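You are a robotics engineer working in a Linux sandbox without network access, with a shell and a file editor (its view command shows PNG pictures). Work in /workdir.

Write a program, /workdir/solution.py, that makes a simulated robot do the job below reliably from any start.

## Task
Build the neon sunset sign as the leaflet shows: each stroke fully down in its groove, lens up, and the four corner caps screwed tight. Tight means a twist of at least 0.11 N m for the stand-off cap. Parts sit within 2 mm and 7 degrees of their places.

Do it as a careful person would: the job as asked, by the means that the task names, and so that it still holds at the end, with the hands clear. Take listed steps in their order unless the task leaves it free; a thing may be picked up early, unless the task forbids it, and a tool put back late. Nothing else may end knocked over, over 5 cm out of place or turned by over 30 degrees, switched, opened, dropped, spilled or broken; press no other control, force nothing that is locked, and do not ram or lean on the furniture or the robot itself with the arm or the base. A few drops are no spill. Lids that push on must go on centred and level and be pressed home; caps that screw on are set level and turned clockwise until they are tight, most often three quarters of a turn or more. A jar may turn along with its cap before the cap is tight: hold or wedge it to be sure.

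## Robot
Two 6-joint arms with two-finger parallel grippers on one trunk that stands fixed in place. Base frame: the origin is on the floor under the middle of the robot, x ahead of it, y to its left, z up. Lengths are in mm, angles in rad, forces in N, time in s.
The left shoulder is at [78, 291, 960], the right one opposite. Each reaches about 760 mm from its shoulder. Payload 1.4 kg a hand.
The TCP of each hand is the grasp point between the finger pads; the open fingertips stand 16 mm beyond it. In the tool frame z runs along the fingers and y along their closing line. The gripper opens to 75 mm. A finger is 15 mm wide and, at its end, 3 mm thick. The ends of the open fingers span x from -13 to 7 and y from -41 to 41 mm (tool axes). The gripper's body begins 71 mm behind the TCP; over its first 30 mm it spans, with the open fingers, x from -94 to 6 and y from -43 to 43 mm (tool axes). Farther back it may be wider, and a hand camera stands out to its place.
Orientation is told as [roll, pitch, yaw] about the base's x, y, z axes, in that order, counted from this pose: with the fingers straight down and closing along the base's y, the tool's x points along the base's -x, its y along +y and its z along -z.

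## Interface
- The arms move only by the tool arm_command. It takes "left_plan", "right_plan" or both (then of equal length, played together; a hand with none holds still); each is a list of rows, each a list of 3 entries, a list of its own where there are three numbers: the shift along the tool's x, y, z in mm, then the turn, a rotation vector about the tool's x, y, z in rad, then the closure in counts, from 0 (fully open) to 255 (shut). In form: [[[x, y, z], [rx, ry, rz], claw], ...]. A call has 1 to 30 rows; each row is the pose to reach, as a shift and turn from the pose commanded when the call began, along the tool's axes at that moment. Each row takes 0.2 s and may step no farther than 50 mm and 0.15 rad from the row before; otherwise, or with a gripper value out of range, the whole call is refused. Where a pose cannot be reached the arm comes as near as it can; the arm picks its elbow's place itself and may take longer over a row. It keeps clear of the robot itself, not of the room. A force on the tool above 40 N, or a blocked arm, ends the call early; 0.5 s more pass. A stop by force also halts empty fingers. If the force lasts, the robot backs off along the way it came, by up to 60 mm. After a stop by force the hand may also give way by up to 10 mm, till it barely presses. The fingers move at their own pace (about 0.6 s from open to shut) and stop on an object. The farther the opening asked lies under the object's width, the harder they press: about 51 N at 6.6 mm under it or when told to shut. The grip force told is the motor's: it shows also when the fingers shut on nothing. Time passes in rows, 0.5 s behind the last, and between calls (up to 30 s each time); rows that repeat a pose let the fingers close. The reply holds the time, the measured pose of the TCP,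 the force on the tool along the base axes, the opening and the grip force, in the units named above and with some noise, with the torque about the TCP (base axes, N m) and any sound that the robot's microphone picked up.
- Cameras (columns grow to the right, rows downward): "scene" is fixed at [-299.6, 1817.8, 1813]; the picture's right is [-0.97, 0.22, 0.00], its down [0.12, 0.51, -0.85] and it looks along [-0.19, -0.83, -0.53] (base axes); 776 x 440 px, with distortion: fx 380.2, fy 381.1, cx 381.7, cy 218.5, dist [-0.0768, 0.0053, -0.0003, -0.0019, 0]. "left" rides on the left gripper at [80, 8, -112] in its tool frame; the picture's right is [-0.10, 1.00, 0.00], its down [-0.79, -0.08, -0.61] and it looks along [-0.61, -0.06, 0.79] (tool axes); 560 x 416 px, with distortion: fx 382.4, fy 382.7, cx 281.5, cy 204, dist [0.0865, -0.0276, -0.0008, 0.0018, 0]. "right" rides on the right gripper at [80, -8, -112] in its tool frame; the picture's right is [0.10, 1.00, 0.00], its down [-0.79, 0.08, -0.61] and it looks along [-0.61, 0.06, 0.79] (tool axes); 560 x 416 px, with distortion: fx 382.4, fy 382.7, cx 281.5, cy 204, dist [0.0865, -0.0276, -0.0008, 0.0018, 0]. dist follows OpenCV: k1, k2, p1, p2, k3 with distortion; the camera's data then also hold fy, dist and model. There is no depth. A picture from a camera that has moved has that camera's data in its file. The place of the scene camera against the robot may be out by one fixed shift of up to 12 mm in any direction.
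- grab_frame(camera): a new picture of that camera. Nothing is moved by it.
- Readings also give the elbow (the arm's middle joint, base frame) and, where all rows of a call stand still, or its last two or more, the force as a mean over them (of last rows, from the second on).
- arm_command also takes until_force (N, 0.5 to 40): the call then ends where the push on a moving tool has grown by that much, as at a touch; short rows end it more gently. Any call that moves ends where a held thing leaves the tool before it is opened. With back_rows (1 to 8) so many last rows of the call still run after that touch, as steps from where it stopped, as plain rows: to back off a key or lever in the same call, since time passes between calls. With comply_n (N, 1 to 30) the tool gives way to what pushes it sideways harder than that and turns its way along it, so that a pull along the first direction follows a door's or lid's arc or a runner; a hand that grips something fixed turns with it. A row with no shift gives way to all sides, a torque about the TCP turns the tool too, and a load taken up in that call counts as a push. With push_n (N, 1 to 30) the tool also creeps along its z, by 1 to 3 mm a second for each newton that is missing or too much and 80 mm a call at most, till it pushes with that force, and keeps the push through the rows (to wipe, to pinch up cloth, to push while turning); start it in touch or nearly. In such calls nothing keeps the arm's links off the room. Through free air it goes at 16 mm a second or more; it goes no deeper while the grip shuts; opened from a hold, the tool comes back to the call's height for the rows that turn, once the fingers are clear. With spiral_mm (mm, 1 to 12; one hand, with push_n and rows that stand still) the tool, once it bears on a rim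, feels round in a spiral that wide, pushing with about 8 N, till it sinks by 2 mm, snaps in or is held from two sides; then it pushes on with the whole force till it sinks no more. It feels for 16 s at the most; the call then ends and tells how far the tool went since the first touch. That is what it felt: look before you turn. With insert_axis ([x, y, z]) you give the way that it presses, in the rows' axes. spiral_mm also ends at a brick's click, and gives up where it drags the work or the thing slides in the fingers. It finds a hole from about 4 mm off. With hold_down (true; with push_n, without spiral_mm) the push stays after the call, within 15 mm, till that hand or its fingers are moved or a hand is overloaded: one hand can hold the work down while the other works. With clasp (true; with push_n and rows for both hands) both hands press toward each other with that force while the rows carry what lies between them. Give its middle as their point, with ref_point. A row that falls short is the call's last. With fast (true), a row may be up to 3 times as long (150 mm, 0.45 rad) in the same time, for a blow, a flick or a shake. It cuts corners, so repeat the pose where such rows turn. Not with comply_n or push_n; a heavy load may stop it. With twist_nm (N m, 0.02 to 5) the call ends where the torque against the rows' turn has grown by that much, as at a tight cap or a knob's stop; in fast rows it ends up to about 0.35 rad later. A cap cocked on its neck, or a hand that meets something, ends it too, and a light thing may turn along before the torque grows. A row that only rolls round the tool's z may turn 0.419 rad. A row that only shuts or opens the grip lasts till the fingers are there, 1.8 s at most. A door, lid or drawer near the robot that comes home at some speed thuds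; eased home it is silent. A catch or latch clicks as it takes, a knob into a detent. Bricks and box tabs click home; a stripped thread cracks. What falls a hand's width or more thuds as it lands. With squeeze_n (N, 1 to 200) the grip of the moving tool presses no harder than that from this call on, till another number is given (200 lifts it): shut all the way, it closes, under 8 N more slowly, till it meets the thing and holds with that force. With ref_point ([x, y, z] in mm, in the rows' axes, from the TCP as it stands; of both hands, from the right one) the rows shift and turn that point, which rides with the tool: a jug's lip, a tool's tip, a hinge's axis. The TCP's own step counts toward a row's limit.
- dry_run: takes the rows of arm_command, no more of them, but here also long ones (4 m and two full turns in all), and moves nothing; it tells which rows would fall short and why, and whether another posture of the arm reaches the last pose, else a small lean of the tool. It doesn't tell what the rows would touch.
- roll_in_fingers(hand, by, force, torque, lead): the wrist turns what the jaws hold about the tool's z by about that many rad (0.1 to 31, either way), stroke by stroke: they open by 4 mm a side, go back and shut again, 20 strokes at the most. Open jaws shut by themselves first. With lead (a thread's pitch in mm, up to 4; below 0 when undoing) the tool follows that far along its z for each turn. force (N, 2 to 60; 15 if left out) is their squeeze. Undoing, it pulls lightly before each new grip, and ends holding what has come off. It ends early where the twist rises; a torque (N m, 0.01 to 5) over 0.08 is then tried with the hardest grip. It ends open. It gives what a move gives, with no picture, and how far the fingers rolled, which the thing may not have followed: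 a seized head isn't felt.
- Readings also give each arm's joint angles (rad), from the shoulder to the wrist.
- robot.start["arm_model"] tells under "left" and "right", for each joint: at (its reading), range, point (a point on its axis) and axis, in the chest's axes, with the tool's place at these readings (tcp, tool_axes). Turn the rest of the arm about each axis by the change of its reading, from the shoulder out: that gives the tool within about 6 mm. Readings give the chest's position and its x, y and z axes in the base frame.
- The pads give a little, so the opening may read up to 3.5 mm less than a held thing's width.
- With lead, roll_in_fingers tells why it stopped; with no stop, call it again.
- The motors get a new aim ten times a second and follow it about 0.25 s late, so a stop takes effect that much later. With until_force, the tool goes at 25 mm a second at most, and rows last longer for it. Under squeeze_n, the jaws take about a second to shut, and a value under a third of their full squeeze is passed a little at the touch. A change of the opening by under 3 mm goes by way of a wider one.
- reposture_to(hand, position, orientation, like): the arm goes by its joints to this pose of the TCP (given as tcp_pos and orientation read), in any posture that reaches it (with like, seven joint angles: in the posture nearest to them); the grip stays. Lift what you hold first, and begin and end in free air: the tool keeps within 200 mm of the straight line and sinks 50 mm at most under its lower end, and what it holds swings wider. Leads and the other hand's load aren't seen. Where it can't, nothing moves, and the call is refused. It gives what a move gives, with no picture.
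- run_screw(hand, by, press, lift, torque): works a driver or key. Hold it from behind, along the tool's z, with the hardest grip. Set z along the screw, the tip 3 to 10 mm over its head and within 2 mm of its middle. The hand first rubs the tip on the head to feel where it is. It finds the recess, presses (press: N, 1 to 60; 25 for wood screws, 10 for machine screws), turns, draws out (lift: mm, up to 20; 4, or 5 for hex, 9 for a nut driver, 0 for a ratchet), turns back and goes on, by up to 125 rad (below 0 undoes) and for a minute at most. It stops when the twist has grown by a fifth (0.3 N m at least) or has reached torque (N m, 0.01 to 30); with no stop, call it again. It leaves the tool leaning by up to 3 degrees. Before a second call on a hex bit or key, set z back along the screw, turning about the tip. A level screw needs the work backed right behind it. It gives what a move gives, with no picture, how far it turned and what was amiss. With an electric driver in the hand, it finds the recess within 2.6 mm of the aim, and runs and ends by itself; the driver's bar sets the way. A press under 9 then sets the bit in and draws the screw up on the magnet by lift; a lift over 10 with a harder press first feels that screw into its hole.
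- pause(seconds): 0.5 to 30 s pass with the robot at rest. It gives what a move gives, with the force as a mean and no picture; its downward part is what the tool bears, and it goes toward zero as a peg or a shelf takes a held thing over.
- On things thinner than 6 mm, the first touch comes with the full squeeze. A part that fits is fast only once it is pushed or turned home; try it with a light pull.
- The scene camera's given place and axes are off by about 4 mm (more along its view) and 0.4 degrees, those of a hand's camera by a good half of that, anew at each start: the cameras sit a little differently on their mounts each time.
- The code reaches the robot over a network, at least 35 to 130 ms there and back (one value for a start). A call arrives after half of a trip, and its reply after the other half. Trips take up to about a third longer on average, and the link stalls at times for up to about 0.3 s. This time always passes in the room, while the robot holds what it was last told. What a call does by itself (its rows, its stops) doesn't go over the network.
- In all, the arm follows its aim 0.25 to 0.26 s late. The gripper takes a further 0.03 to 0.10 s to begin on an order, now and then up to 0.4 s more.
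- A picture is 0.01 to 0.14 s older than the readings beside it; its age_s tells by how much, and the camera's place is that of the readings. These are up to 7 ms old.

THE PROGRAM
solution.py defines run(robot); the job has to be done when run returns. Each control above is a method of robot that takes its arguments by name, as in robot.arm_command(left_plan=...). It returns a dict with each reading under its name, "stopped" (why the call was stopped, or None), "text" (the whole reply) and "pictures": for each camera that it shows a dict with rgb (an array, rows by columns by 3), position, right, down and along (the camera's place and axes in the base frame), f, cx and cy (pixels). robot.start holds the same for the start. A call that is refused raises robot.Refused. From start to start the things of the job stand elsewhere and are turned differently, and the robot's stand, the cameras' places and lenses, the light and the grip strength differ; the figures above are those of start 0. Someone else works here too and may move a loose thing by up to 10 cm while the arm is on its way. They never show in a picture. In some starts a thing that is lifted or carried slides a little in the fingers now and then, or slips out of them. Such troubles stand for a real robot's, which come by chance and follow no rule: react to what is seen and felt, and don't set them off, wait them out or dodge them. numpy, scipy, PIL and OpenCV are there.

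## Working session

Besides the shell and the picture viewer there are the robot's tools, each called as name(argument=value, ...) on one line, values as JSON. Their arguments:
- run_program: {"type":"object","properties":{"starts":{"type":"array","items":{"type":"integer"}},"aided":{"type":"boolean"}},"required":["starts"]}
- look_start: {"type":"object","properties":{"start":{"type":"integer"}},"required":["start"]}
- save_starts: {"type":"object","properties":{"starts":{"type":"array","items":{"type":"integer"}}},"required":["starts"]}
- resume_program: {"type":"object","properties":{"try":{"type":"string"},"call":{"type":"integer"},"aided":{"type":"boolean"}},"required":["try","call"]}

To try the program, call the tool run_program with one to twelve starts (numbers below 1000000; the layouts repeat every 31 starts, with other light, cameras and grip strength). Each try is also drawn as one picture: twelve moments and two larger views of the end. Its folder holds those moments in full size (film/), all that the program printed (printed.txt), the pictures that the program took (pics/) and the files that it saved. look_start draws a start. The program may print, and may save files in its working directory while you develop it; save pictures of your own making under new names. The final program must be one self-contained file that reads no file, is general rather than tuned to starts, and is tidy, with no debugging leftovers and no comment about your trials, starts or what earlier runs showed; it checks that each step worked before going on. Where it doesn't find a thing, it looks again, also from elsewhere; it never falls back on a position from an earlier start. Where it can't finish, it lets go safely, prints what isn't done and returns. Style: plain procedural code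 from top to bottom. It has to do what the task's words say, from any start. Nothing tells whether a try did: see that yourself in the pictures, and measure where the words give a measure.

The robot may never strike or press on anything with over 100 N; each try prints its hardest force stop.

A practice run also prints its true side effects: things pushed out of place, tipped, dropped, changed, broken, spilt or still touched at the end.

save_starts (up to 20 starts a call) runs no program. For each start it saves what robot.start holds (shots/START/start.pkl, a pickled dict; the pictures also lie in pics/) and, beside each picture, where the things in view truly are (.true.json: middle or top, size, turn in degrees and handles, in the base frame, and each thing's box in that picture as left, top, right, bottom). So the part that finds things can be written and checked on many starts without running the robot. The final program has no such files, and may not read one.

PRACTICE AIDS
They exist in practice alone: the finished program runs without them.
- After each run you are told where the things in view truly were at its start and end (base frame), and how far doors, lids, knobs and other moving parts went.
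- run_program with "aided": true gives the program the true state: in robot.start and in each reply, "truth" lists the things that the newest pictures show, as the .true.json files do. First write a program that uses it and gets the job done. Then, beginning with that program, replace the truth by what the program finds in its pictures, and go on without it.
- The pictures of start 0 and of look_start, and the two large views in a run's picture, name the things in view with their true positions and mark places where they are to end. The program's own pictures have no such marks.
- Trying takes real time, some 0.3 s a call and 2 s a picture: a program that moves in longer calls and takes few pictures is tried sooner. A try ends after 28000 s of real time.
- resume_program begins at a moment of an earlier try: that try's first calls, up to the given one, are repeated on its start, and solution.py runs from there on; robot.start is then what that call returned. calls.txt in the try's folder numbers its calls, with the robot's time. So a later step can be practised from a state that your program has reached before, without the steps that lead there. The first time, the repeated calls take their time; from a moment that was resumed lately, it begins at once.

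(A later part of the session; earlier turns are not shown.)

```bash
cd /workdir/dev; cat src/p5_plan.py
```

```text
# ---------------------------------------------------------------- the map of the table

MAP_ORIGIN, MAP_CELL, MAP_SHAPE = np.array([100.0, -800.0]), 2.0, (800, 450)
MAP_POINTS = np.dstack([*np.meshgrid(MAP_ORIGIN[0] + MAP_CELL * np.arange(MAP_SHAPE[1]),
                                     MAP_ORIGIN[1] + MAP_CELL * np.arange(MAP_SHAPE[0])),
                        np.full(MAP_SHAPE, TABLE_Z)])
LEAFLET_HEIGHT, LEAFLET_SLOPE, LEAFLET_DEPTH, CLUTTER_HEIGHT = 265.0, 2.0, 200.0, 45.0
# On the map the arms' plate is higher than it is, since a camera right over it would see nothing.
PLATE = np.float32(np.where((MAP_POINTS[..., 0] < PLATE_FRONT - 40) & (np.abs(MAP_POINTS[..., 1]) < PLATE_HALF_WIDTH),
                            PLATE_TOP + 48, TABLE_Z))


def cells_of(points):
    return (points[..., :2] - MAP_ORIGIN) / MAP_CELL


def disc(radius):
    size = 2 * round(radius / MAP_CELL) + 1
    return cv2.getStructuringElement(cv2.MORPH_ELLIPSE, (size, size))


def board_footprint(board, margin=0.0):
    mask = np.zeros(MAP_SHAPE, np.uint8)
    corners = (BOARD_HALF + margin) * np.sign(STUDS)
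    fill_hull(mask, cells_of(apply(board, np.c_[corners, np.zeros(4)])))
    return mask


def map_table(views):
    """Finds the table's top and what stands on it for good: the leaflet and other clutter."""
    seen, wood, white = np.zeros((3,) + MAP_SHAPE, np.float32)
    for view in views:
        eye, pixels = view['camera'][:3, 3], project(view, MAP_POINTS)
        shown = at_pixels(view['free'], pixels) & (norm(MAP_POINTS[..., :2] - eye[:2]) < 2.2 * (eye[2] - TABLE_Z))
        shown &= (MAP_POINTS - eye) @ view['camera'][:3, 2] > 0
        seen += shown
        wood += shown & at_pixels(colour_mask(view, 'wood'), pixels)
        white += shown & at_pixels(colour_mask(view, 'white'), pixels)
    bare = cv2.morphologyEx(np.uint8(wood > 0), cv2.MORPH_OPEN, disc(12))
    table = np.zeros(MAP_SHAPE, np.uint8)
    fill_hull(table, np.argwhere(bare)[:, ::-1])
    hidden = np.uint8((seen > 0) & (wood == 0) & (MAP_POINTS[..., 0] > PLATE_FRONT + 50))
    hidden &= 1 - board_footprint(WORLD['board'], 10)
    hidden = cv2.morphologyEx(cv2.morphologyEx(hidden, cv2.MORPH_CLOSE, disc(3)) & table, cv2.MORPH_OPEN, disc(18))
    heights = np.float32(CLUTTER_HEIGHT * hidden)
    count, labels = cv2.connectedComponents(hidden)
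    for label in range(1, count):
        patch = labels == label
        if white[patch].sum() > 0.3 * seen[patch].sum() and patch.any(1).sum() * MAP_CELL > 150:
            behind = MAP_CELL * (np.arange(MAP_SHAPE[1]) - patch.argmax(1)[:, None])
            page = patch.any(1)[:, None] & (behind >= 0) & (behind < LEAFLET_DEPTH)
            heights[page] = np.minimum(20 + LEAFLET_SLOPE * behind[page], LEAFLET_HEIGHT)
    WORLD['fixtures'] = np.maximum(PLATE, TABLE_Z + cv2.dilate(heights, disc(4)))
    WORLD['table'] = table
    WORLD['unseen'] = np.uint8(seen == 0) & table


def draw_thing(heights, kind, T):
    points = apply(T, MESHES[kind])
    corners, top = np.int32(np.rint(cells_of(points) * 16)), float(points[..., 2].max())
    for near, far in zip(corners, corners[1:]):
        cv2.fillConvexPoly(heights, cv2.convexHull(np.vstack([near, far])), top, shift=4)


def draw_board(heights):
    board = WORLD['board']
    np.maximum(heights, BOARD_Z * board_footprint(board, 1), out=heights)
    for groove in WORLD['filled']:
        draw_thing(heights, GROOVES[groove][0], board @ seat_of(groove))
    for stud, place in enumerate(STUDS):
        radius, top = (CAP_RADIUS, CAP_HEIGHT + 4) if stud in WORLD['capped'] else (STUD_RADIUS, STUD_HEIGHT)
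        cell = np.rint(cells_of(apply(board, [*place, 0]))).astype(int)
        cv2.circle(heights, cell.tolist(), round(radius / MAP_CELL), BOARD_Z + top, -1)


def things_but(*left_out):
    return [thing for thing in WORLD['things'] if not any(thing is other for other in left_out)]


def height_maps(things=None, with_board=True):
    """The heights of what stands on the table: as they are, and widened for coarse checks."""
    heights = WORLD['fixtures'].copy()
    if with_board:
        draw_board(heights)
    for thing in WORLD['things'] if things is None else things:
        draw_thing(heights, thing['kind'], thing['pose'])
    return heights, cv2.dilate(heights, disc(8))


def box_points(low, high, spacing):
    """Points on the surface of a box."""
    runs = [np.linspace(a, b, max(2, math.ceil((b - a) / spacing) + 1)) for a, b in zip(low, high)]
    grid = np.stack(np.meshgrid(*runs, indexing='ij'), -1).reshape(-1, 3)
    return grid[(np.isclose(grid, low) | np.isclose(grid, high)).any(1)]


def hand_points(hand, width):
    """Points on the hand at this opening: close together on the fingers' ends, sparse elsewhere."""
    def sections(levels, spacing):
        points = []
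        for z in levels:
            front, back, thick = (np.interp(-z, -FINGER[:, 0], FINGER[:, k]) for k in (1, 2, 3))
            points += [(x, side * (width / 2 + y), z) for x in np.linspace(back, front, int((front - back) / spacing) + 2)
                       for y in (0, thick + 1) for side in (1, -1)]
        return np.array(points)

    y = 8 * SIDE[hand]
    return sections((16, 12, 7, 1, -6), 5), np.vstack([
        sections((-25, -45, -65), 25), box_points((-94, -50, -105), (8, 50, -71), 25),
        box_points((-80, -36, -200), (-8, 36, -130), 36), box_points((75, y - 13, -134), (100, y + 13, -108), 13),
        [(30, y, -110), (55, y, -112)]])


def clearance(maps, poses, points):
    """How high the hand stays, at the least, over all that is under it at these poses."""
    gaps = []
    for heights, cloud, margin in zip(maps, points, (0, 4)):
        places = cloud @ np.swapaxes(poses[..., :3, :3], -1, -2) + poses[..., None, :3, 3]
        cells = np.rint(cells_of(places)).astype(int)
        under = heights[np.clip(cells[..., 1], 0, MAP_SHAPE[0] - 1), np.clip(cells[..., 0], 0, MAP_SHAPE[1] - 1)]
        gaps.append((places[..., 2] - under).min(-1) - margin)
    return np.minimum(*gaps)


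# ---------------------------------------------------------------- getting about

CARRY_Z = 816.0


def within_reach(hand, T):
    """The pose T, drawn toward the shoulder and leant as far as is needed to reach it."""
    inward = unit((SHOULDER[hand] - T[:3, 3]) * [1, 1, 0])
    for _ in range(20):
        if min(true_joints(hand, T)[2], readings_for(hand, T)[2]) > 0.43:
            break
        T = shifted(T, 6 * inward)
    joints = readings_for(hand, T)
    allowed = np.clip(joints, JOINT_LOW + 0.03, JOINT_HIGH - 0.03)
    return T if np.array_equal(joints, allowed) else true_pose(hand, allowed)


def aloft(hand, T, level=CARRY_Z):
    """The pose T with the fingertips raised to at least this level."""
    return within_reach(hand, raised(T, max(0.0, level - apply(T, TIP)[2])))


def drawn_in(hand, T, distance):
    outward = (T[:3, 3] - SHOULDER[hand]) * [1, 1, 0]
    return shifted(T, -unit(outward) * np.clip(norm(outward) - 330, 0, distance))


def travel(hand, goal, claw=None):
    """Goes up, over and down to the goal, round the leaflet if that is in the way."""
    maps, (fine, coarse), held = height_maps(), hand_points(hand, 40), ARM[hand]['held']
    if held:
        fine = np.vstack([fine, apply(held['grip'], MESHES[held['kind']][::2, ::5].reshape(-1, 3))])
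    wide = cv2.dilate(maps[1], disc(18))
    start, end = aloft(hand, aim(hand)), aloft(hand, goal)
    if ARM[hand]['adrift']:
        drive(hand, [start])
        anchor(hand)
    ways = []
    for back, lift in ((0, 0), (0, 30), (60, 0), (130, 10), (220, 30)):
        stops = [start] + [within_reach(hand, raised(drawn_in(hand, T, back), lift)) for T in (start, end)
                           if back or lift] + [end]
        path = np.array([start] + [T for A, B in zip(stops, stops[1:]) for T in swing(hand, A, B)])
        path = np.array([within_reach(hand, T) for T in path])
        poses = np.concatenate([path, (path[1:] + path[:-1]) / 2])
        risk = (np.clip(12 - clearance((wide, wide), poses, (fine, coarse)), 0, 30).sum()
                + 20 * np.clip(8 - clearance(maps, poses, (fine, coarse)), 0, 30).sum())
        ways.append((risk + 15 * len(ways), len(ways), list(path)))
        if min(ways)[0] < 15 * len(ways):
            break
    return drive(hand, min(ways)[2] + [blend(end, goal, 0.7), goal], claw)


def mirrored_pose(hand, x, y, z, heading, tilt):
    """A pose of the left hand, with its angles in degrees, or its mirror image for the right hand."""
    return tool_pose((x, y * SIDE[hand], z), math.radians(heading) * SIDE[hand], math.radians(tilt))


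def park(hand):
    rest = mirrored_pose(hand, 232, 380, 930, 25, 5)
    return norm((tool(hand) - rest)[:3, 3]) < 30 or travel(hand, rest)


def view_pose(hand, point, distance, roll=0, tilt=0, side=0, maps=None):
    """A pose from which the camera sees this point well, or None; angles are in degrees."""
    heading = math.atan2(point[1] - SHOULDER[hand][1], point[0] - SHOULDER[hand][0])
    for lean in np.radians(tilt + np.array([0, 10, -10, 20, -20, 30])):
        T = pose(turn=(0, 0, heading)) @ pose(turn=(0, -lean, 0)) @ pose(turn=(math.radians(side), 0, 0))
        T[:3, :3] = T[:3, :3] @ pose(turn=(0, 0, math.radians(roll)))[:3, :3] @ FINGERS_DOWN
        sight = T[:3, :3] @ [-math.sin(0.45), 0, math.cos(0.45)]
        T = shifted(T, np.array(point) - sight * distance - T[:3, :3] @ MOUNT[hand][:3, 3])
        if ease(hand, T) > 0.03 and clearance(maps or height_maps(), T, hand_points(hand, 40)) > 15:
            return T
    return None


# ---------------------------------------------------------------- grasps

TILTS = np.radians([-32, -24, -16, -8, 0, 8, 15, 22, 29, 35, 41, 46, 50])
GRIP_HEIGHT = 5.2
PICK_ROOM, RELEASE_ROOM = 11.0, 6.0
# Closing jaws turn a stroke that lies askew between them: degrees, added opening and cost.
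SKEWS = [(0, 0, 0), (22, 10, 2.0), (-22, 10, 2.0), (42, 22, 4.0), (-42, 22, 4.0)]


def hold_at(place, yaw, tilt):
    """The TCP's pose for holding a thing whose foot is at this place."""
    return tool_pose(np.add(place, (0, 0, GRIP_HEIGHT + 5.5 * abs(math.sin(tilt)))), yaw, tilt)


def grasp_table(kind):
    """All grasps of an upright thing: the TCP's poses in its frame, their places, widths and costs."""
    if kind == 'cap':
        holds = [((0, 0), yaw, 2 * CAP_RADIUS, 0) for yaw in np.radians(np.arange(0, 180, 15))]
    else:
        length = line_length(kind)
        distances = length / 2 + 6 * np.arange(-int((length / 2 - 7) / 6), int((length / 2 - 7) / 6) + 1)
        places, tangents = along_line(kind, distances)
        bends = norm(along_line(kind, distances + 6)[1] - along_line(kind, distances - 6)[1])
        off_middle = norm(places - MESHES[kind][:, 5, :2].mean(0))
        holds = [(place, math.atan2(tangent[1], tangent[0]), 8.0, off / 25 + bend)
                 for place, tangent, bend, off in zip(places, tangents, bends, off_middle - off_middle.min()) if bend < 0.38]
        if kind == 'ray':
            holds.append(((0, 0), math.pi / 2, length - 1, 1.0))
    grasps = [(hold_at((*place, 0), yaw + flip, tilt), (*place, 0), width, cost + ((tilt - 0.1) / 0.55) ** 2)
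              for place, yaw, width, cost in holds for flip in (0, math.pi) for tilt in TILTS]
    return dict(zip(('pose', 'place', 'width', 'cost'), map(np.array, zip(*grasps))))


def fallen_table():
    """The grasps of a fallen ray, with the costs of turning it upright from each; its lens lies toward y."""
    length = line_length('ray') - 1
    turning = {(1, -32): 0.0, (1, -28): 1.5, (-1, 46): 2.0, (-1, 50): 2.5}
    grasps = [(hold_at((0, 1, -2.8), side * math.pi / 2, math.radians(tilt)), length, tilt, turning.get((side, tilt), np.inf))
              for side in (1, -1) for tilt in (-28, *np.rint(np.degrees(TILTS)))]
    grasps += [(hold_at((0, 0, -3.6), yaw, tilt), STROKE_HEIGHT, math.degrees(tilt), np.inf) for yaw in (0, math.pi) for tilt in TILTS]
    poses, widths, tilts, righting = map(np.array, zip(*grasps))
    return {'pose': poses, 'place': np.zeros((len(poses), 3)), 'width': widths, 'righting': righting,
            'cost': (tilts / 45) ** 2 + 2 * (widths < length)}


GRASPS = {**{kind: grasp_table(kind) for kind in KINDS}, 'fallen ray': fallen_table()}


def reach_costs(hand, poses):
    """How awkward these poses are for an arm; inf where it can't reach them."""
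    slack = ease(hand, poses)
    return np.where(slack > 0, 0.12 / (np.maximum(slack, 0) + 0.05), np.inf)


def pose_costs(hand, poses, openings, maps):
    """The costs of having the hand at these poses with these openings; inf where it can't be."""
    costs = reach_costs(hand, poses)
    for opening in np.unique(openings):
        chosen = np.isfinite(costs) & (openings == opening)
        if chosen.any():
            fits = clearance(maps, poses[chosen], hand_points(hand, opening)) > 1
            roomy = clearance(maps, poses[chosen], hand_points(hand, opening + 6)) > 1
            costs[chosen] += np.where(fits, 0.6 * ~roomy, np.inf)
    return costs


def new_thing(kind, T, askew=False):
    """A loose thing; one that may not stand level is askew, and troubles mark grasps that failed."""
    return {'kind': kind, 'pose': T, 'askew': askew, 'moves': 0,
            'troubles': {hand: np.zeros(len(GRASPS[kind]['cost'])) for hand in HANDS}}


def blame(thing, hand, grasp):
    """Makes a grasp, and those like it, less likely to be chosen again."""
    axes = GRASPS[thing['kind']]['pose'][:, :3, :3]
    thing['troubles'][hand] += 1.5 * np.exp(-((axes - axes[grasp]) ** 2).sum((1, 2)) / 0.3)
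    thing['troubles'][hand][grasp] += 1.5


def skewed(kind, grasp, degrees):
    return turned(GRASPS[kind]['pose'][grasp], (0, 0, math.radians(degrees)), GRASPS[kind]['place'][grasp])


def pick_costs(hand, thing, maps):
    """For each grasp the cost of picking a thing up with it, and the number of the skew it takes."""
    table, costs = GRASPS[thing['kind']], []
    for degrees, wider, extra in SKEWS:
        holds = np.array([skewed(thing['kind'], grasp, degrees) for grasp in range(len(table['pose']))])
        costs.append(extra + table['cost'] + thing['troubles'][hand] + np.where((table['width'] > 8) & (degrees != 0), np.inf, 0)
                     + pose_costs(hand, thing['pose'] @ holds, table['width'] + PICK_ROOM + wider, maps))
        if np.isfinite(costs[0]).any():
            break
    return np.min(costs, 0), np.argmin(costs, 0)


# ---------------------------------------------------------------- ways into the grooves

# A stroke goes in with one corner of an end first: its pitch and roll for that, and their cost.
LEAD_TILTS = [(math.radians(9), math.radians(14), 0.0), (math.radians(6), math.radians(7), 1.5)]
FOOT_HALF_WIDTH = PROFILE[0, 0]


def leads_of(kind):
    """The ends that can go in first, as frames with x out of the stroke, each with the side that dips."""
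    line, leads = MESHES[kind][:, 5, :2], []
    for end, before in ((0, 1), (-1, -2)):
        frame = flat_pose(*line[end], 0, math.atan2(*(line[end] - line[before])[::-1]))
        rest = apply(inverse(frame), MESHES[kind][:, 5] * [1, 1, 0])
        leads += [{'frame': frame, 'side': side} for side in (1, -1)
                  if (-rest @ [0.16, 0.25 * side, 0] >= 0.11 * norm(rest) - 0.01).all()]
    return leads


LEADS = {kind: leads_of(kind) for kind in LINES}


def led_in(way, place, share=1.0, yaw=0.0):
    """A stroke's pose on its way into a groove, with its lead at a place counted from the groove's mouth."""
    turn = share * np.array([-way['side'] * way['roll'], way['pitch'], 0])
    lift = GROOVE_DEPTH + FOOT_HALF_WIDTH * abs(turn[0])
    return (WORLD['board'] @ way['seat'] @ way['frame'] @ pose(np.add(place, (0, 0, lift)), (0, 0, yaw))
            @ pose(turn=turn) @ inverse(way['frame']))


def ways_into(groove):
    kind, seat = GROOVES[groove][0], seat_of(groove)
    seats = [seat, seat @ pose(turn=(0, 0, math.pi))] if kind in REVERSIBLE else [seat]
    return [dict(lead, seat=seat, pitch=pitch, roll=roll, cost=cost)
            for seat in seats for lead in LEADS[kind] for pitch, roll, cost in LEAD_TILTS]


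def pressing_costs(hand, poses, openings, maps):
    """As pose_costs; an arm that is nearly straight has no feeling, and a camera that is low has no view."""
    lowness = np.arccos(-(poses @ MOUNT[hand])[..., 2, 2])
    return (pose_costs(hand, poses, openings, maps) + 12 * np.maximum(1.0 - readings_for(hand, poses)[..., 2], 0)
            + 12 * np.maximum(lowness - 1.2, 0))


def way_costs(hand, groove, grasps, maps):
    """The costs of each way into a groove (rows) with each of these grasps (columns)."""
    table, costs = GRASPS[GROOVES[groove][0]], []
    holds, widths = table['pose'][grasps], table['width'][grasps]
    for way in ways_into(groove):
        level = pressing_costs(hand, led_in(way, (0, 0, -2), 0) @ holds, widths + RELEASE_ROOM, maps)
        tilted = pressing_costs(hand, led_in(way, (-3, 0, 0)) @ holds, widths + 4, maps)
        lever = norm((holds @ [*TIP, 1])[:, :2] - way['frame'][:2, 3])
        costs.append(way['cost'] + np.maximum(level, tilted) + lever / 40)
    return np.array(costs)


def groove_costs(hand, groove, maps):
    """For each grasp, the cost of setting a stroke into its groove with it."""
    return way_costs(hand, groove, slice(None), maps).min(0)


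# ---------------------------------------------------------------- ways onto the studs

def stud_place(stud):
    return apply(WORLD['board'], [*STUDS[stud], 0])


def turning_way(hand, stud, maps):
    """The tool's tilt, middle heading and sweep with which a hand turns a stud's cap best; or None."""
    place = stud_place(stud)
    yaws = math.atan2(*(place - SHOULDER[hand])[1::-1]) + np.radians(np.arange(-120, 121, 4))
    ways = []
    for tilt in TILTS[TILTS >= 0]:
        poses = np.array([hold_at(place + [0, 0, 3], yaw, tilt) for yaw in yaws])
        fine = (ease(hand, poses) > 0.04) & (clearance(maps, poses, hand_points(hand, 2 * CAP_RADIUS + 8)) > 1)
        edges = np.nonzero(np.diff(np.r_[0, fine, 0]))[0]
        for first, last in zip(yaws[edges[::2]], yaws[edges[1::2] - 1]):
            ways.append({'tilt': tilt, 'middle': (first + last) / 2, 'sweep': min(last - first, 2.6)})
    best = max(ways, key=lambda way: way['sweep'] - 0.4 * way['tilt'], default=None)
    return best if best and best['sweep'] > 0.3 else None


def heading_of(T):
    """The heading that a tool with a level closing line leans along."""
    return np.arctan2(-T[..., 0, 1], T[..., 1, 1])


def stud_costs(hand, stud, maps):
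    """For each grasp, the cost of setting a cap onto a stud with it."""
    table, way = GRASPS['cap'], turning_way(hand, stud, maps)
    if way is None:
        return np.full(len(table['cost']), np.inf)
    caps = np.array([flat_pose(*stud_place(stud) + [0, 0, 5], way['middle'] - own) for own in heading_of(table['pose'])])
    return pose_costs(hand, caps @ table['pose'], table['width'] + RELEASE_ROOM, maps) + 3 / way['sweep']


# ---------------------------------------------------------------- plans

def free_places(kind, maps, avoid=None):
    """Poses at which a thing can be set down on the open table, and how cramped each one is."""
    free = WORLD['table'] & (1 - WORLD['unseen']) & np.uint8(maps[0] <= TABLE_Z)
    room = MAP_CELL * cv2.distanceTransform(free if avoid is None else free & (1 - avoid), cv2.DIST_L2, 5)
    spots = MAP_POINTS[::12, ::12][(room[::12, ::12] > 12) & (MAP_POINTS[::12, ::12, 0] > PLATE_FRONT + 80)]
    spots = spots[np.argsort(np.max([norm(spots - SHOULDER[hand]) for hand in HANDS], 0))][:260]
    yaws = [0] if kind == 'cap' else np.radians(np.arange(0, 360, 20))
    poses = np.array([flat_pose(*spot, yaw) for spot in spots for yaw in yaws]).reshape(-1, 4, 4)
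    outline = MESHES[kind][0] if kind == 'cap' else MESHES[kind][:, [1, 5, 9]].reshape(-1, 3)
    cells = np.rint(cells_of(outline @ np.swapaxes(poses[:, :3, :3], 1, 2) + poses[:, None, :3, 3])).astype(int)
    least = room[np.clip(cells[..., 1], 0, MAP_SHAPE[0] - 1), np.clip(cells[..., 0], 0, MAP_SHAPE[1] - 1)].min(1)
    return poses[least > 20], 25 / np.minimum(least[least > 20], 45)


def best_legs(kind, places, costs, maps=None):
    """For each place the cheapest of both hands' few best grasps there: costs, hands and grasps."""
    table, legs = GRASPS[kind], []
    for hand in HANDS:
        for grasp in np.argsort(costs[hand])[:12]:
            if np.isfinite(costs[hand][grasp]):
                poses = places @ table['pose'][grasp]
                there = (reach_costs(hand, poses) if maps is None else
                         pose_costs(hand, poses, np.full(len(poses), table['width'][grasp] + PICK_ROOM), maps))
                legs.append((costs[hand][grasp] + there, hand, grasp))
    if not legs:
        return np.full(len(places), np.inf), None, None
    totals, hands, grasps = map(np.array, zip(*legs))
    return totals.min(0), hands[totals.argmin(0)], grasps[totals.argmin(0)]


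def staging_plan(thing, first, second, avoid=None):
    """The best place on the table between a first and a second grasp, by their costs for each hand."""
    kind, maps = thing['kind'], height_maps(things_but(thing))
    places, cramped = free_places(kind, maps, avoid)
    if not len(places):
        return None
    rough = cramped + sum(best_legs(kind, places, costs)[0] for costs in (first, second))
    chosen = np.argsort(rough)[:300]
    there, hands, grasps = best_legs(kind, places[chosen], first, maps)
    onward = best_legs(kind, places[chosen], second, maps)[0]
    best = np.argmin(cramped[chosen] + there + onward)
    if not np.isfinite(there[best] + onward[best]):
        return None
    return {'cost': there[best] + onward[best], 'onward': onward[best], 'hand': str(hands[best]),
            'grasp': grasps[best], 'place': places[chosen[best]]}


def plan_for(things, finish):
    """The next move for one of these things: to its goal, or to a place from where it can get there."""
    kind, maps, plans, picks = things[0]['kind'], height_maps(), [], []
    for thing in things:
        picks.append({hand: pick_costs(hand, thing, maps) for hand in HANDS})
        for hand, (costs, skews) in picks[-1].items():
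            total = costs + finish[hand] + (np.inf if thing['askew'] else 0)
            plans.append({'cost': total.min(), 'thing': thing, 'hand': hand, 'grasp': total.argmin(),
                          'skew': skews[total.argmin()]})
    best = min(plans, key=lambda plan: plan['cost'])
    onward = {hand: finish[hand] + GRASPS[kind]['cost'] for hand in HANDS}
    if best['cost'] < min(costs.min() for costs in onward.values()) + 3.5 + 3 * best['thing']['moves']:
        return best
    staged = []
    for thing, pick in zip(things, picks):
        plan = staging_plan(thing, {hand: pick[hand][0] for hand in HANDS}, onward)
        if plan and plan['onward'] < best['cost'] - 2:
            staged.append(dict(plan, thing=thing, skew=pick[plan['hand']][1][plan['grasp']]))
    return min(staged, key=lambda plan: plan['cost'], default=best if np.isfinite(best['cost']) else None)
```

```bash
cd /workdir/dev; cat src/p7_b_handle.py src/p7_c_board.py
```

```text
# ---------------------------------------------------------------- picking up and putting down

def holding(hand):
    held = ARM[hand]['held']
    return held is not None and -4.5 < ARM[hand]['width'] - GRASPS[held['kind']]['width'][held['grasp']] < 3


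def held_pose(hand):
    return tool(hand) @ ARM[hand]['held']['grip']


def held_pixels(view):
    held = ARM[view['hand']]['held']
    return silhouette(view, held['kind'], held_pose(view['hand']), 4) if held else 0


def close_spread(thing):
    return np.diag(1 / np.square([30, 30, 1.5 if thing['askew'] else 0.7, 0.003, 0.003, 0.001 if thing['kind'] == 'cap' else 1.0]))


def refit(view, thing, reaches=(10, 7, 5, 3, 2)):
    """Corrects a thing's pose from close by; False if it isn't there as it was thought to be."""
    kind, T = thing['kind'], thing['pose']
    fit = fit_thing(view, kind, T, close_spread(thing), reaches)
    if fit:  #DBG
        log('  refit', kind, (fit['pose'] - T)[:3, 3], math.degrees(wrap(yaw_of(fit['pose']) - yaw_of(T))), fit['hits'], fit['share'], fit['miss'])  #DBG
    if not fit or fit['share'] < 0.35:
        return thing['askew'] and overlap(view, kind, T)[0] > 0.35
    if COLOUR_OF[kind] == 'yellow' and fit['miss'] > 0.6 and not thing['askew']:
        rival = ray_fit(view, 'fallen ray' if kind == 'ray' else 'ray', fit['pose'], close_spread(thing))
        if rival and rival['miss'] < fit['miss'] - 0.2:
            return False
    thing['pose'] = fit['pose']
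    return True


WALLS = {kind: stroke_mesh(kind, np.array([(side, z) for side in (4, -4) for z in (4, 6, 8, 10, 11)]), 0.5).reshape(-1, 3)
         for kind in LINES}


def squared_up(kind, grip, width):
    """A thing's pose in the tool's frame once the closing pads have turned and centred it."""
    if kind not in WALLS:
        return shifted(grip, (0, -grip[1, 3], 0))
    for _ in range(2):
        x, y, z = apply(grip, WALLS[kind]).T
        touched = (z < TIP[2]) & (x < FINGER[0, 1]) & (x > np.interp(-z, -FINGER[:, 0], FINGER[:, 2])) & (np.abs(y) < width / 2 + 8)
        if touched.sum() > 3:
            points = np.c_[x, y, z][touched]
            turns = [turned(np.eye(4), angle * grip[:3, 2], points.mean(0)) for angle in np.radians(np.arange(-12, 12.1, 0.25))]
            turn = min(turns, key=lambda turn: np.ptp(apply(turn, points)[:, 1]))
            across = apply(turn, points)[:, 1]
            grip = shifted(turn @ grip, (0, -(across.max() + across.min()) / 2, 0))
    return grip


def see_grip(view):
    """Measures how the held thing lies in the fingers; False if it has slid there too far for that."""
    held, at = ARM[view['hand']]['held'], true_pose(view['hand'], view['joints'])
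    T, pads, mesh = at @ held['taken'], at @ pose(TIP), MESHES[held['kind']]
    firm, slid = (fit_thing(view, held['kind'], T, stiffness_about(T, pads, spread), reaches) for spread, reaches in (
        ((0.2, 0.2, 0.03, 0.001, 0.001, 0.002), (5, 3, 2, 2)), ((1, 0.2, 0.3, 0.001, 0.02, 0.002), (12, 9, 6, 4, 3, 2, 2))))
    log('  grip', *[fit and ((inverse(at) @ fit['pose'] - held['taken'])[:3, 3].round(1).tolist(), round(float(fit['share']), 2), round(float(fit['miss']), 2)) for fit in (firm, slid)])  #DBG
    if (slid and slid['miss'] < min(firm['miss'] - 0.35 if firm else 1.0, 1.0)
            and norm(apply(slid['pose'], mesh) - apply(T, mesh)).mean() > 2.2):
        held['grip'] = held['taken'] = inverse(at) @ slid['pose']
        log('SLID')  #DBG
    elif slid and held['kind'] == 'cap' and slid['miss'] < min(firm['miss'] if firm else 1.0, 1.0):
        held['grip'] = inverse(at) @ slid['pose']
    elif firm and firm['share'] > 0.4:
        held['grip'] = inverse(at) @ firm['pose']
    inner = cv2.erode(silhouette(view, held['kind'], at @ held['grip']), np.ones((3, 3), np.uint8)) & view['free']
    shown = (inner & colour_mask(view, COLOUR_OF[held['kind']])).sum() / max(inner.sum(), 1)
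    log('  shown', shown, held.get('shown'), 'SLIPPED' if shown <= held.get('shown', 0) - 0.35 else '')  #DBG
    return shown > held.setdefault('shown', shown) - 0.35


def let_go(hand, room):
    """Opens the fingers by this much, and wider where there is space for that, and leaves upward."""
    unload(hand)
    maps, width, held = height_maps(), ARM[hand]['width'] + room, ARM[hand]['held']
    if held:
        draw_thing(maps[0], held['kind'], held_pose(hand))
    for _ in range(3):
        width += 3 * (clearance(maps, raised(tool(hand), 4), hand_points(hand, width + 7)) > 0)
    set_grip(hand, width)
    ARM[hand]['held'] = None
    rise(hand, 38)


def find_dropped(hand):
    """Looks for the thing that this hand has lost."""
    kind, below = ARM[hand]['held']['kind'], apply(tool(hand), TIP) * [1, 1, 0] + [0, 0, TABLE_Z + 15]
    log('DROPPED', kind, below, ARM[hand]['width'])  #DBG
    ARM[hand]['held'] = None
    set_grip(hand, ARM[hand]['width'] + PICK_ROOM)
    rise(hand, 30)
    search(kind, below)


def pick(plan):
    """Takes a thing as planned; False, with what is known brought up to date, where that fails."""
    hand, thing, grasp = plan['hand'], plan['thing'], plan['grasp']
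    kind, (degrees, wider, _) = thing['kind'], SKEWS[plan['skew']]
    table, hold = GRASPS[kind], skewed(kind, grasp, degrees)
    opening = table['width'][grasp] + PICK_ROOM + wider + 6 * thing['askew']
    park(OTHER[hand])
    travel(hand, within_reach(hand, raised(thing['pose'] @ hold, 40)), claw_for(opening))
    for height, reaches, allowed in ((40, (10, 7, 5, 3, 2), 12), (15, (6, 4, 3, 2), 5)):
        if height < 40:
            settle(hand, raised(thing['pose'] @ hold, height), 3, 5, 0.03, 2)
        view, expected = look(hand), thing['pose']
        if not refit(view, thing, reaches):
            forget(thing)
            if not take_in(view, kind):
                search(kind, expected[:3, 3])
            return False
        if norm((thing['pose'] - expected)[:3, 3]) > allowed or abs(wrap(yaw_of(thing['pose']) - yaw_of(expected))) > 0.25:
            return False
    goal = thing['pose'] @ hold
    if settle(hand, goal, 2.2, 1.2, 0.025) or norm(miss_of(hand, goal)[0] * [1, 1, 1.6]) < 4.5:
        set_grip(hand, 0, squeeze_n=200)
    grip = squared_up(kind, inverse(tool(hand)) @ goal @ inverse(table['pose'][grasp]), table['width'][grasp])
    ARM[hand]['held'] = dict(thing, grasp=grasp, grip=grip, taken=grip)
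    log('closed', ARM[hand]['width'], WORLD['reply'][hand + '_grasp_force'], 'level', thing['pose'][2, 3], 'miss', miss_of(hand, goal)[0])  #DBG
    if not holding(hand):
        blame(thing, hand, grasp)
        let_go(hand, max(4, opening - ARM[hand]['width']))
        return False
    forget(thing)
    see_grip(look(hand))
    return True


def carry(hand, T):
    """Brings the held thing to the pose T; False, after a search for it, if it is lost on the way."""
    park(OTHER[hand])
    for _ in range(2):
        if travel(hand, within_reach(hand, T @ inverse(ARM[hand]['held']['grip']))) or not holding(hand):
            break
    if not holding(hand):
        find_dropped(hand)
    return holding(hand)


def put_down(hand, place):
    """Sets the held thing down on the table."""
    held = ARM[hand]['held']
    if not carry(hand, raised(place, 9)):
        return
    see_grip(look(hand))
    goal, lag = place @ inverse(held['grip']), lag_of(hand)
    drive(hand, [pushing(hand, raised(goal, height), apply(goal, TIP), (0, 0, -force), lag)
                 for height, force in ((5, 0), (2, 0), (-1, 0.5), (-3, 1.2), (-3, 1.2))])
    log('DOWN', held['kind'], (held_pose(hand) - place)[:3, 3])  #DBG
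    thing = dict(new_thing(held['kind'], levelled(held_pose(hand), TABLE_Z)), moves=held['moves'] + 1, troubles=held['troubles'])
    let_go(hand, PICK_ROOM)
    WORLD['things'].append(thing)


def any_grasp(kind):
    return {hand: GRASPS[kind]['cost'] for hand in HANDS}


def set_aside(hand, onward=None):
    """Puts the held thing on a free place, from where it can be taken by a grasp of low onward cost."""
    held = ARM[hand]['held']
    grasps = np.arange(len(GRASPS[held['kind']]['cost']))
    first = {other: np.where((grasps == held['grasp']) & (other == hand), 0, np.inf) for other in HANDS}
    plan = staging_plan(held, first, onward or any_grasp(held['kind'])) or staging_plan(held, first, first)
    put_down(hand, plan['place'] if plan else held['pose'])


def move_away(thing, avoid):
    """Takes a thing to a place outside of an area of the map; False if no way to do that is seen."""
    maps = height_maps()
    picks = {hand: pick_costs(hand, thing, maps) for hand in HANDS}
    plan = staging_plan(thing, {hand: picks[hand][0] for hand in HANDS}, any_grasp(thing['kind']), avoid)
    log('AWAY', thing['kind'], thing['pose'][:2, 3], plan and plan['place'][:2, 3])  #DBG
    if plan and pick(dict(plan, thing=thing, skew=picks[plan['hand']][1][plan['grasp']])):
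        put_down(plan['hand'], plan['place'])
    return plan is not None


def can_pick(thing, maps):
    return any(np.isfinite(pick_costs(hand, thing, maps)[0]).any() for hand in HANDS)


# ---------------------------------------------------------------- getting at what lies too far off or too close to others

# The jib serves as a rake.  This is its corner, with x along its long side and its foot turned back toward y.
HOOK = flat_pose(*-LINE_MIDDLES['jib'], 0, math.atan2(*-LINES['jib'][0][::-1]))
# The steps of a pull with it, in its own frame; the hand rises as it comes in.
RAKE_STROKE = 70.0
RAKE_STEPS = np.array([HOOK @ pose((-RAKE_STROKE * share, 0, 0), (0, 0.25 * share, 0)) @ inverse(HOOK)
                       for share in np.linspace(0.1, 1, 10)])


def outline_of(thing):
    return apply(thing['pose'], MESHES[thing['kind']][::2, ::5].reshape(-1, 3))


def gap_to_board(boards, points):
    """How far some points lie outside of the board at these poses, at the least."""
    local = (points - boards[..., None, :3, 3]) @ boards[..., :3, :2]
    return (np.abs(local) - BOARD_HALF).max(-1).min(-1)


def raking_ways(hand, thing, maps):
    """For each grasp of the jib the cost of hooking it behind a thing, and the jib's pose for that."""
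    table, line = GRASPS['jib'], apply(thing['pose'], MESHES[thing['kind']].mean(1)) * [1, 1, 0]
    costs, places = np.full(len(table['cost']), np.inf), np.zeros(table['pose'].shape)
    middle, points = line.mean(0), line[2:-2:max(2, len(line) // 8)] if len(line) > 8 else line[:1]
    outward = (middle - SHOULDER[hand])[:2]
    if (thing['kind'] == 'jib' or any(GROOVES[groove][0] == 'jib' for groove in WORLD['filled'])
            or norm(outward) < 600 or hand != nearer_hand(middle)):
        return costs, places
    # With the hook raised a little the hand leans more, and so reaches farther.
    hooks, awkward = map(np.array, zip(*[
        (pose((0, 0, max(3, 1.5 + 72 * lean)), (0, 0, math.atan2(outward[1], outward[0]) + turn))
         @ pose((0.67 * aside + short, -aside, 0), (0, -lean, 0)) @ inverse(HOOK),
         aside / 30 + abs(short - 18) / 20 + abs(turn) + 25 * lean)
        for turn in np.radians(range(-30, 31, 10)) for aside in range(14, 31, 4)
        for short in (12, 15, 18, 23, 30) for lean in (0, 0.035, 0.07)]))
    poses = np.concatenate([shifted(hooks, point + [0, 0, TABLE_Z]) for point in points])
    penalties = np.concatenate([awkward + norm(point - middle) / 15 for point in points])
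    outline = stroke_mesh('jib', np.array([[8.0, 0], [4, 0], [0, 0], [-4, 0], [-8, 0]])).reshape(-1, 3)
    free = clearance(maps[:1] * 2, poses, (outline, outline[:1] + [0, 0, 4])) > 1
    poses, penalties, holds = poses[free], penalties[free], inverse(HOOK) @ table['pose']
    for grasp in np.nonzero(((holds @ [*TIP, 1])[:, 0] < -50) & (holds[:, 0, 2] > 0.5) & free.any())[0]:
        best = np.argsort(penalties + reach_costs(hand, poses @ table['pose'][grasp]))[:600]
        start, later = (pose_costs(hand, poses[best] @ step @ table['pose'][grasp], np.full(len(best), 12), maps)
                        for step in (np.eye(4), RAKE_STEPS[2]))
        total = penalties[best] + start + 0.1 * later
        costs[grasp], places[grasp] = total.min(), poses[best[total.argmin()]]
    return costs, places


def rake(thing):
    """Draws a thing nearer, with the loose jib for a hook; False where that can't be done."""
    def finish(hand, _):
        return raking_ways(hand, thing, height_maps(things_but(*known('jib'))))[0] - 3

    hand = nearer_hand(thing['pose'][:3, 3])
    pull = RAKE_STROKE * unit((SHOULDER[hand] - thing['pose'][:3, 3]) * [1, 1, 0])
    if gap_to_board(WORLD['board'], outline_of(thing) + pull) < 0 or not np.isfinite(finish(hand, None)).any():
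        return False
    if fetch('jib', finish) is None:
        return False
    held, seen = ARM[hand]['held'], thing['pose']
    place = raking_ways(hand, thing, height_maps())[1][held['grasp']]
    log('RAKE', thing['kind'], seen[:2, 3], place[:3, 3], lean_of(place))  #DBG
    if carry(hand, raised(place, 24)):
        view = look(hand)
        see_grip(view)
        if refit(dict(view, free=view['free'] & (1 - held_pixels(view))), thing):
            place, hold = shifted(place, (thing['pose'] - seen)[:3, 3]), inverse(held['grip'])
            settle(hand, within_reach(hand, place @ hold), 3, 2.5, 0.03, 3)
            look(hand)  #DBG
            lag = lag_of(hand)
            drive(hand, [pushing(hand, T, T[:3, 3], np.zeros(3), lag) for T in place @ RAKE_STEPS @ hold])
            look(hand)  #DBG
            drive(hand, [shifted(aim(hand), -0.08 * pull)])
            rise(hand, 35)
            thing['pose'] = shifted(thing['pose'], 0.8 * pull)
        set_aside(hand)
        forget(thing)
        search(thing['kind'], thing['pose'][:3, 3])
    return True


def room_for(thing, maps):
    """Points on a hand that takes a thing in the best way, or else rakes it in; None if neither can be done."""
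    kind, ways = thing['kind'], []
    for hand in HANDS:
        costs, skews = pick_costs(hand, thing, maps)
        ways.append((costs.min(), hand, thing['pose'] @ skewed(kind, costs.argmin(), SKEWS[skews[costs.argmin()]][0])))
        costs, places = raking_ways(hand, thing, maps)
        ways.append((100 + costs.min(), hand, places[costs.argmin()] @ GRASPS['jib']['pose'][costs.argmin()]))
    cost, hand, T = min(ways, key=lambda way: way[0])
    return apply(T, np.vstack(hand_points(hand, 44))) if np.isfinite(cost) else None


def clear_round(thing):
    """Moves away a neighbour that keeps the hands from a thing; False if that wouldn't help."""
    room = room_for(thing, height_maps([thing]))
    if room is None:
        return False
    area = np.zeros(MAP_SHAPE, np.uint8)
    fill_hull(area, cells_of(np.vstack([room[room[:, 2] < thing['pose'][2, 3] + 28], outline_of(thing)])))
    near, avoid = cv2.dilate(area, disc(22)), cv2.dilate(area, disc(60))
    others = [other for other in things_but(thing) if at_pixels(near, cells_of(outline_of(other))).any()]
    others.sort(key=lambda other: not can_pick(thing, height_maps(things_but(other))))
    return any(move_away(other, avoid) for other in others)


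# ---------------------------------------------------------------- moving the board

EASY_RADIUS, NEAREST_STUD, STUD_OPENING = 503.0, 275.0, 24.0
STUD_POINTS = np.c_[STUDS, np.zeros(4)]


def hover(hand, goal, claw=None):
    """Brings the held thing, or else the TCP, to goal() and measures the board; the view, or None after a slip."""
    for attempt in range(3):
        WORLD['board'], held = levelled(WORLD['board'], BOARD_Z), ARM[hand]['held']
        if not held:
            park(OTHER[hand])
            travel(hand, within_reach(hand, goal()), claw)
        elif not carry(hand, goal()):
            return None
        view = look(hand)
        if held and not see_grip(view) and held['moves'] < 3:
            return None
        if see_board(view, goal()[:3, 3], held_pixels(view)) or attempt == 2:
            return view
        locate_board(hand)


def board_distance(A, B):
    """How far the studs lie apart, in the mean, between poses of the board."""
    return norm(STUD_POINTS @ np.swapaxes((A - B)[..., :3, :3], -1, -2) + (A - B)[..., None, :3, 3]).mean(-1)


def board_goal():
    """The best place for the board: its studs in easy reach, and no loose thing shut in by it."""
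    board = levelled(WORLD['board'], BOARD_Z)
    boards = np.array([board] + [flat_pose(board[0, 3] + x, board[1, 3] + y, BOARD_Z, yaw_of(board) + yaw)
                                 for x in range(-225, 76, 15) for y in range(-180, 181, 15)
                                 for yaw in np.radians(range(-48, 49, 8))])
    studs = STUD_POINTS @ np.swapaxes(boards[:, :3, :3], 1, 2) + boards[:, None, :3, 3]
    radii = np.minimum(*[norm((studs - SHOULDER[hand])[..., :2]) for hand in HANDS])
    costs = np.maximum(radii - EASY_RADIUS, 0).sum(1) / 10
    rim = box_points((*-BOARD_HALF - 20, 0), (*BOARD_HALF + 20, 1), 30)[::2]
    cells = np.rint(cells_of(rim @ np.swapaxes(boards[:, :3, :3], 1, 2) + boards[:, None, :3, 3]))
    fits = at_pixels(WORLD['table'] & (WORLD['fixtures'] <= TABLE_Z), cells).all(1) & (studs[..., 0].min(1) > NEAREST_STUD)
    costs[1:] += np.where(fits, 3 + board_distance(boards, board) / 60, np.inf)[1:]
    for thing in WORLD['things']:
        if not thing['askew']:
            costs[1:] += 0.6 * (gap_to_board(boards, outline_of(thing)) < 34)[1:]
            shut_in = room_for(thing, height_maps([thing])) is None
            room = room_for(thing, height_maps([thing], with_board=False)) if shut_in else None
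            if room is not None:
                costs += 25 * (gap_to_board(boards, room[room[:, 2] < BOARD_Z + 22][::3]) < 28)
    return boards[costs.argmin()]


def dragged(board, stud, shift):
    """Where the board comes to lie when one of its studs is drawn by this shift."""
    for _ in range(8):
        lever = np.cross([0, 0, 1], board[:3, :3] @ STUD_POINTS[stud]) / norm(STUDS[stud])
        slide = np.linalg.solve(np.eye(3) + np.outer(lever, lever), shift / 8)
        board = flat_pose(*board[:3, 3] + slide, yaw_of(board) + lever @ slide / norm(STUDS[stud]))
    return board


def pull_board(goal):
    """Draws the board by a bare stud toward a pose; False if no pull would bring it nearer."""
    board, maps, table, pulls = levelled(WORLD['board'], BOARD_Z), height_maps(), GRASPS['cap'], []
    for stud in set(range(len(STUDS))) - WORLD['capped']:
        shift = apply(goal, STUD_POINTS[stud]) - apply(board, STUD_POINTS[stud])
        shift *= min(1, 75 / (norm(shift) + 1e-6))
        gain = board_distance(board, goal) - board_distance(dragged(board, stud, shift), goal)
        holds = shifted(table['pose'], stud_place(stud) - [0, 0, 1.5])
        for hand in HANDS if gain > 4 else ():
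            costs = table['cost'] + pose_costs(hand, holds, np.full(len(holds), STUD_OPENING), maps) + pose_costs(
                hand, shifted(holds, shift), np.full(len(holds), 8), (WORLD['fixtures'],) * 2)
            pulls.append((costs.min() - gain / 6, stud, hand, costs.argmin(), shift.tolist()))
    cost, stud, hand, grasp, shift = min(pulls, default=[np.inf] * 5)
    if not np.isfinite(cost):
        return False

    def hold():
        return shifted(table['pose'][grasp], stud_place(stud) - [0, 0, 1.5])

    log('PULL', stud, hand, np.array(shift), 'tilt', round(math.degrees(TILTS[grasp % len(TILTS)])))  #DBG
    hover(hand, lambda: raised(hold(), 24), claw_for(STUD_OPENING))
    if board_distance(levelled(WORLD['board'], BOARD_Z), board) > 15:
        return True
    settle(hand, hold(), 2.5, 1.8, 0.04, 4)
    lag = lag_of(hand)
    set_grip(hand, 0, squeeze_n=30)
    start = tool(hand)
    if 2 < ARM[hand]['width'] < 9:
        path = [shifted(start, share * np.array(shift)) for share in np.linspace(0, 1, 12)]
        drive(hand, [pushing(hand, T, apply(T, TIP), 4 * unit(np.array(shift)), lag) for T in path])
    log('  pulled', ARM[hand]['width'], apply(tool(hand), TIP) - apply(start, TIP), WORLD['reply'][hand + '_force'])  #DBG
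    WORLD['board'] = dragged(board, stud, (apply(tool(hand), TIP) - apply(start, TIP)) * [1, 1, 0])
    log('  foreseen', WORLD['board'][:2, 3], math.degrees(yaw_of(WORLD['board'])))  #DBG
    let_go(hand, STUD_OPENING - 6)
    locate_board(hand)
    return True


def arrange_board():
    """Moves the board where that is needed, having cleared its way; False if it stays where it is."""
    locate_board()
    start, goal = levelled(WORLD['board'], BOARD_Z), board_goal()
    log('ARRANGE', start[:2, 3], math.degrees(yaw_of(start)), goal[:2, 3], math.degrees(yaw_of(goal)))  #DBG
    if board_distance(start, goal) < 10:
        return False
    boards = np.array([blend(start, goal, share) for share in np.linspace(0, 1, 6)])
    way, stuck = np.max([board_footprint(T, 25) for T in boards], 0), []
    for _ in range(2 * len(WORLD['things'])):
        things = [thing for thing in things_but(*stuck)
                  if gap_to_board(boards, outline_of(thing)).min() < min(32, gap_to_board(start, outline_of(thing)) - 3)]
        if not things:
            break
        if not move_away(things[0], way):
            stuck.append(things[0])
    for _ in range(10):
        if board_distance(levelled(WORLD['board'], BOARD_Z), goal) < 12 or not pull_board(goal):
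            break
    return board_distance(levelled(WORLD['board'], BOARD_Z), start) > 8


# ---------------------------------------------------------------- fetching

def fetch(kind, finish):
    """Gets a thing into a hand that can bring it to its goal, at the cost finish(hand, maps); the hand, or None."""
    arranged, righting = False, kind == 'ray'
    for _ in range(16):
        if righting and known('fallen ray'):
            righting = stand_up()
            continue
        if not known(kind):
            if kind == 'fallen ray' or not search(kind, WORLD['board'][:3, 3]):
                return None
            continue
        askew = [thing for thing in known(kind) if thing['askew']]
        maps = height_maps(things_but(*askew))
        costs = {hand: finish(hand, maps) for hand in HANDS}
        awkward = min((costs[hand] + GRASPS[kind]['cost']).min() for hand in HANDS) > 7
        plan = plan_for(askew or known(kind), costs)
        log('PLAN', kind, plan and (plan['hand'], round(float(plan['cost']), 1), plan['thing']['pose'][:3, 3].round().tolist(), 'tilt', round(180 - lean_of(GRASPS[kind]['pose'][plan['grasp']])), 'skew', int(plan['skew']), plan['place'][:2, 3].tolist() if 'place' in plan else ''))  #DBG
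        if plan is None and any(clear_round(thing) or rake(thing) for thing in known(kind) if not can_pick(thing, maps)):
            continue
        if (plan is None or awkward and not askew) and not arranged:
            arranged = True
            if arrange_board():
                continue
        if plan is None:
            return None
        if pick(plan):
            if 'place' not in plan:
                return plan['hand']
            put_down(plan['hand'], plan['place'])
    return None


def tell_sides(thing):
    """Looks along a fallen ray, from either end, to tell its lens from its foot."""
    flip, for_flip = flat_pose(0, 0, 0, math.pi), 0.0
    for _, view in zip(range(3), close_views(nearer_hand(thing['pose'][:3, 3]), thing['pose'], (0, 180))):
        fits = [ray_fit(view, 'fallen ray', thing['pose'] @ T, close_spread(thing), (0,)) for T in (np.eye(4), flip)]
        log('  fallen', [fit and round(float(fit['miss']), 2) for fit in fits], true_near(thing['pose'][:3, 3]))  #DBG
        if all(fits) and min(fit['miss'] for fit in fits) < 0.85:
            thing['pose'], for_flip = fits[0]['pose'], for_flip + fits[0]['miss'] - fits[1]['miss']
        if abs(for_flip) > 0.25:
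            break
    thing['pose'] = thing['pose'] @ (flip if for_flip > 0 else np.eye(4))


def stand_up():
    """Takes a fallen ray by its ends and sets it on its foot; False if it can't be taken."""
    for thing in known('fallen ray'):
        tell_sides(thing)
    hand = fetch('fallen ray', lambda hand, maps: GRASPS['fallen ray']['righting'])
    if hand is None:
        return not known('fallen ray')
    held, holds = ARM[hand]['held'], GRASPS['ray']['pose']
    grip = held['grip'] @ FALL
    grasp = np.argmin(((holds - inverse(grip))[:, :3, :3] ** 2).sum((1, 2)))
    log('STAND UP', hand, np.degrees(turn_of(grip @ pose() @ holds[grasp])))  #DBG
    # The wrist turns as far as the table lets it; the ray drops through the last few degrees.
    grip[:3, :3] = holds[grasp, :3, :3].T
    ARM[hand]['held'] = dict(new_thing('ray', levelled(held['pose'], TABLE_Z)), grasp=grasp, grip=grip, taken=grip)
    rise(hand, 45)
    set_aside(hand)
    return True
```

```bash
cd /workdir/dev; python ins.py '025_start33' | cut -c1-400; grep -n "STUD" ../runs/025_start33/log.txt
```

```text
== 025_start33

 119 0 sun: P W(-92,-1,p9,r14,c1.08) t-4.1 F-3.7 off0.58
 154 1 ray: P W(180,1,p9,r14,c0.65) t-3.2 F-4.5 off0.51
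 186 2 ray: P W(180,1,p9,r14,c0.68) t-5.8 F-5.3 off0.37
 223 3 ray: P P W(180,-1,p9,r14,c1.74) t-5.5 F-5.9 off1.43 off1.04
 264 4 ray: P W(0,1,p9,r14,c1.58) t-4.3 F-6.6 off0.37
 294 5 ray: P STOP(stopped in row 10 (rig)@v61 SEARCH@v62 P P SEARCH@v65 P P SEARCH@v68 P SEARCH@v71 P P SEARCH@v75 P P W(0,1,p9,r14,c1.51) t-3.7 F-4.8 off0.36
 371 6 hull: P W(52,-1,p9,r14,c0.65) t-5.5 F-6.2 off0.49
 403 7 mainsail: P W(90,1,p9,r14,c3.53) t-4.2 F-6.6 off0.52
 438 8 jib: P W(0,-1,p9,r14,c0.91) t-2.9 F-5.1 off0.35
 476 9 long wave: P W(-20,1,p9,r14,c1.24) t-5.1 F-6.1 off1.1
 510 10 long wave: P W(-20,1,p9,r14,c1.24) t-5.0 F-6.1 off0.88
 546 11 long wave: P W(160,1,p9,r14,c0.7) t-2.9 F-3.4 off0.86
 583 12 short wave: P W(160,1,p9,r14,c0.96) t-5.0 F-6.7 off1.01
 621 13 short wave: P W(-20,1,p9,r14,c0.94) t-6.1 F-6.2 off0.9
 658 14 gull: P W(37,-1,p9,r14,c0.62) t-4.9 F-5.2 off0.49
 688 15 gull: P(stage) P W(143,1,p9,r14,c1.37) t-5.4 F-6.5 off0.44 off0.77 off0.64 off0.58 off0.48 off0.53 off0.47 off0.29 off0.79 off0.6 off1.02 off0.25 off0.36 off0.53 off0.58 off0.15 off0.48 AWAY@v147 PULL@v151 PULL@v153
 853 STUD 2: P t2.8 F2.6 h3.4 TURNING@v160 h-0.1
1016 STUD 3: P t5.0 F4.8 h3.6 TURNING@v170 STOP(stopped in row 1 (righ)@v178 h-0.8 h-0.7 TURNING@v200 h2.2 h-1.3
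1326 STUD 0: P t3.9 F3.0 h3.8 TURNING@v212 STOP(stopped in row 1 (righ)@v213 STOP(stopped in row 1 (righ)@v221 STOP(stopped in row 5 (righ)@v226 h3.4 h4.3 h3.8 TURNING@v230 STOP(stopped in row 3 (righ)@v254 h6.7 h-0.3 TURNING@v261 STOP(stopped in row 1 (righ)@v262 STOP(stopped in row 5 (righ)@v263 STOP(stopped in row 1 (righ)@v263 STOP(stopped in row 4 (righ)@v271 h4.7 hNone h-0.0
1833 STUD 1: P t4.8 F4.2 h2.0 TURNING@v284 h-0.3 off0.47 off0.41 off0.13 off0.3 off0.58 off0.57 off0.23 off0.38 off0.52 off0.13 off0.33 off0.29 off0.47 off0.33 off0.76 off0.61 end 2005
518:[853 c512 v155] STUD 2
585:[1016 c591 v165] STUD 3
718:[1326 c776 v207] STUD 0
919:[1833 c1078 v279] STUD 1
```

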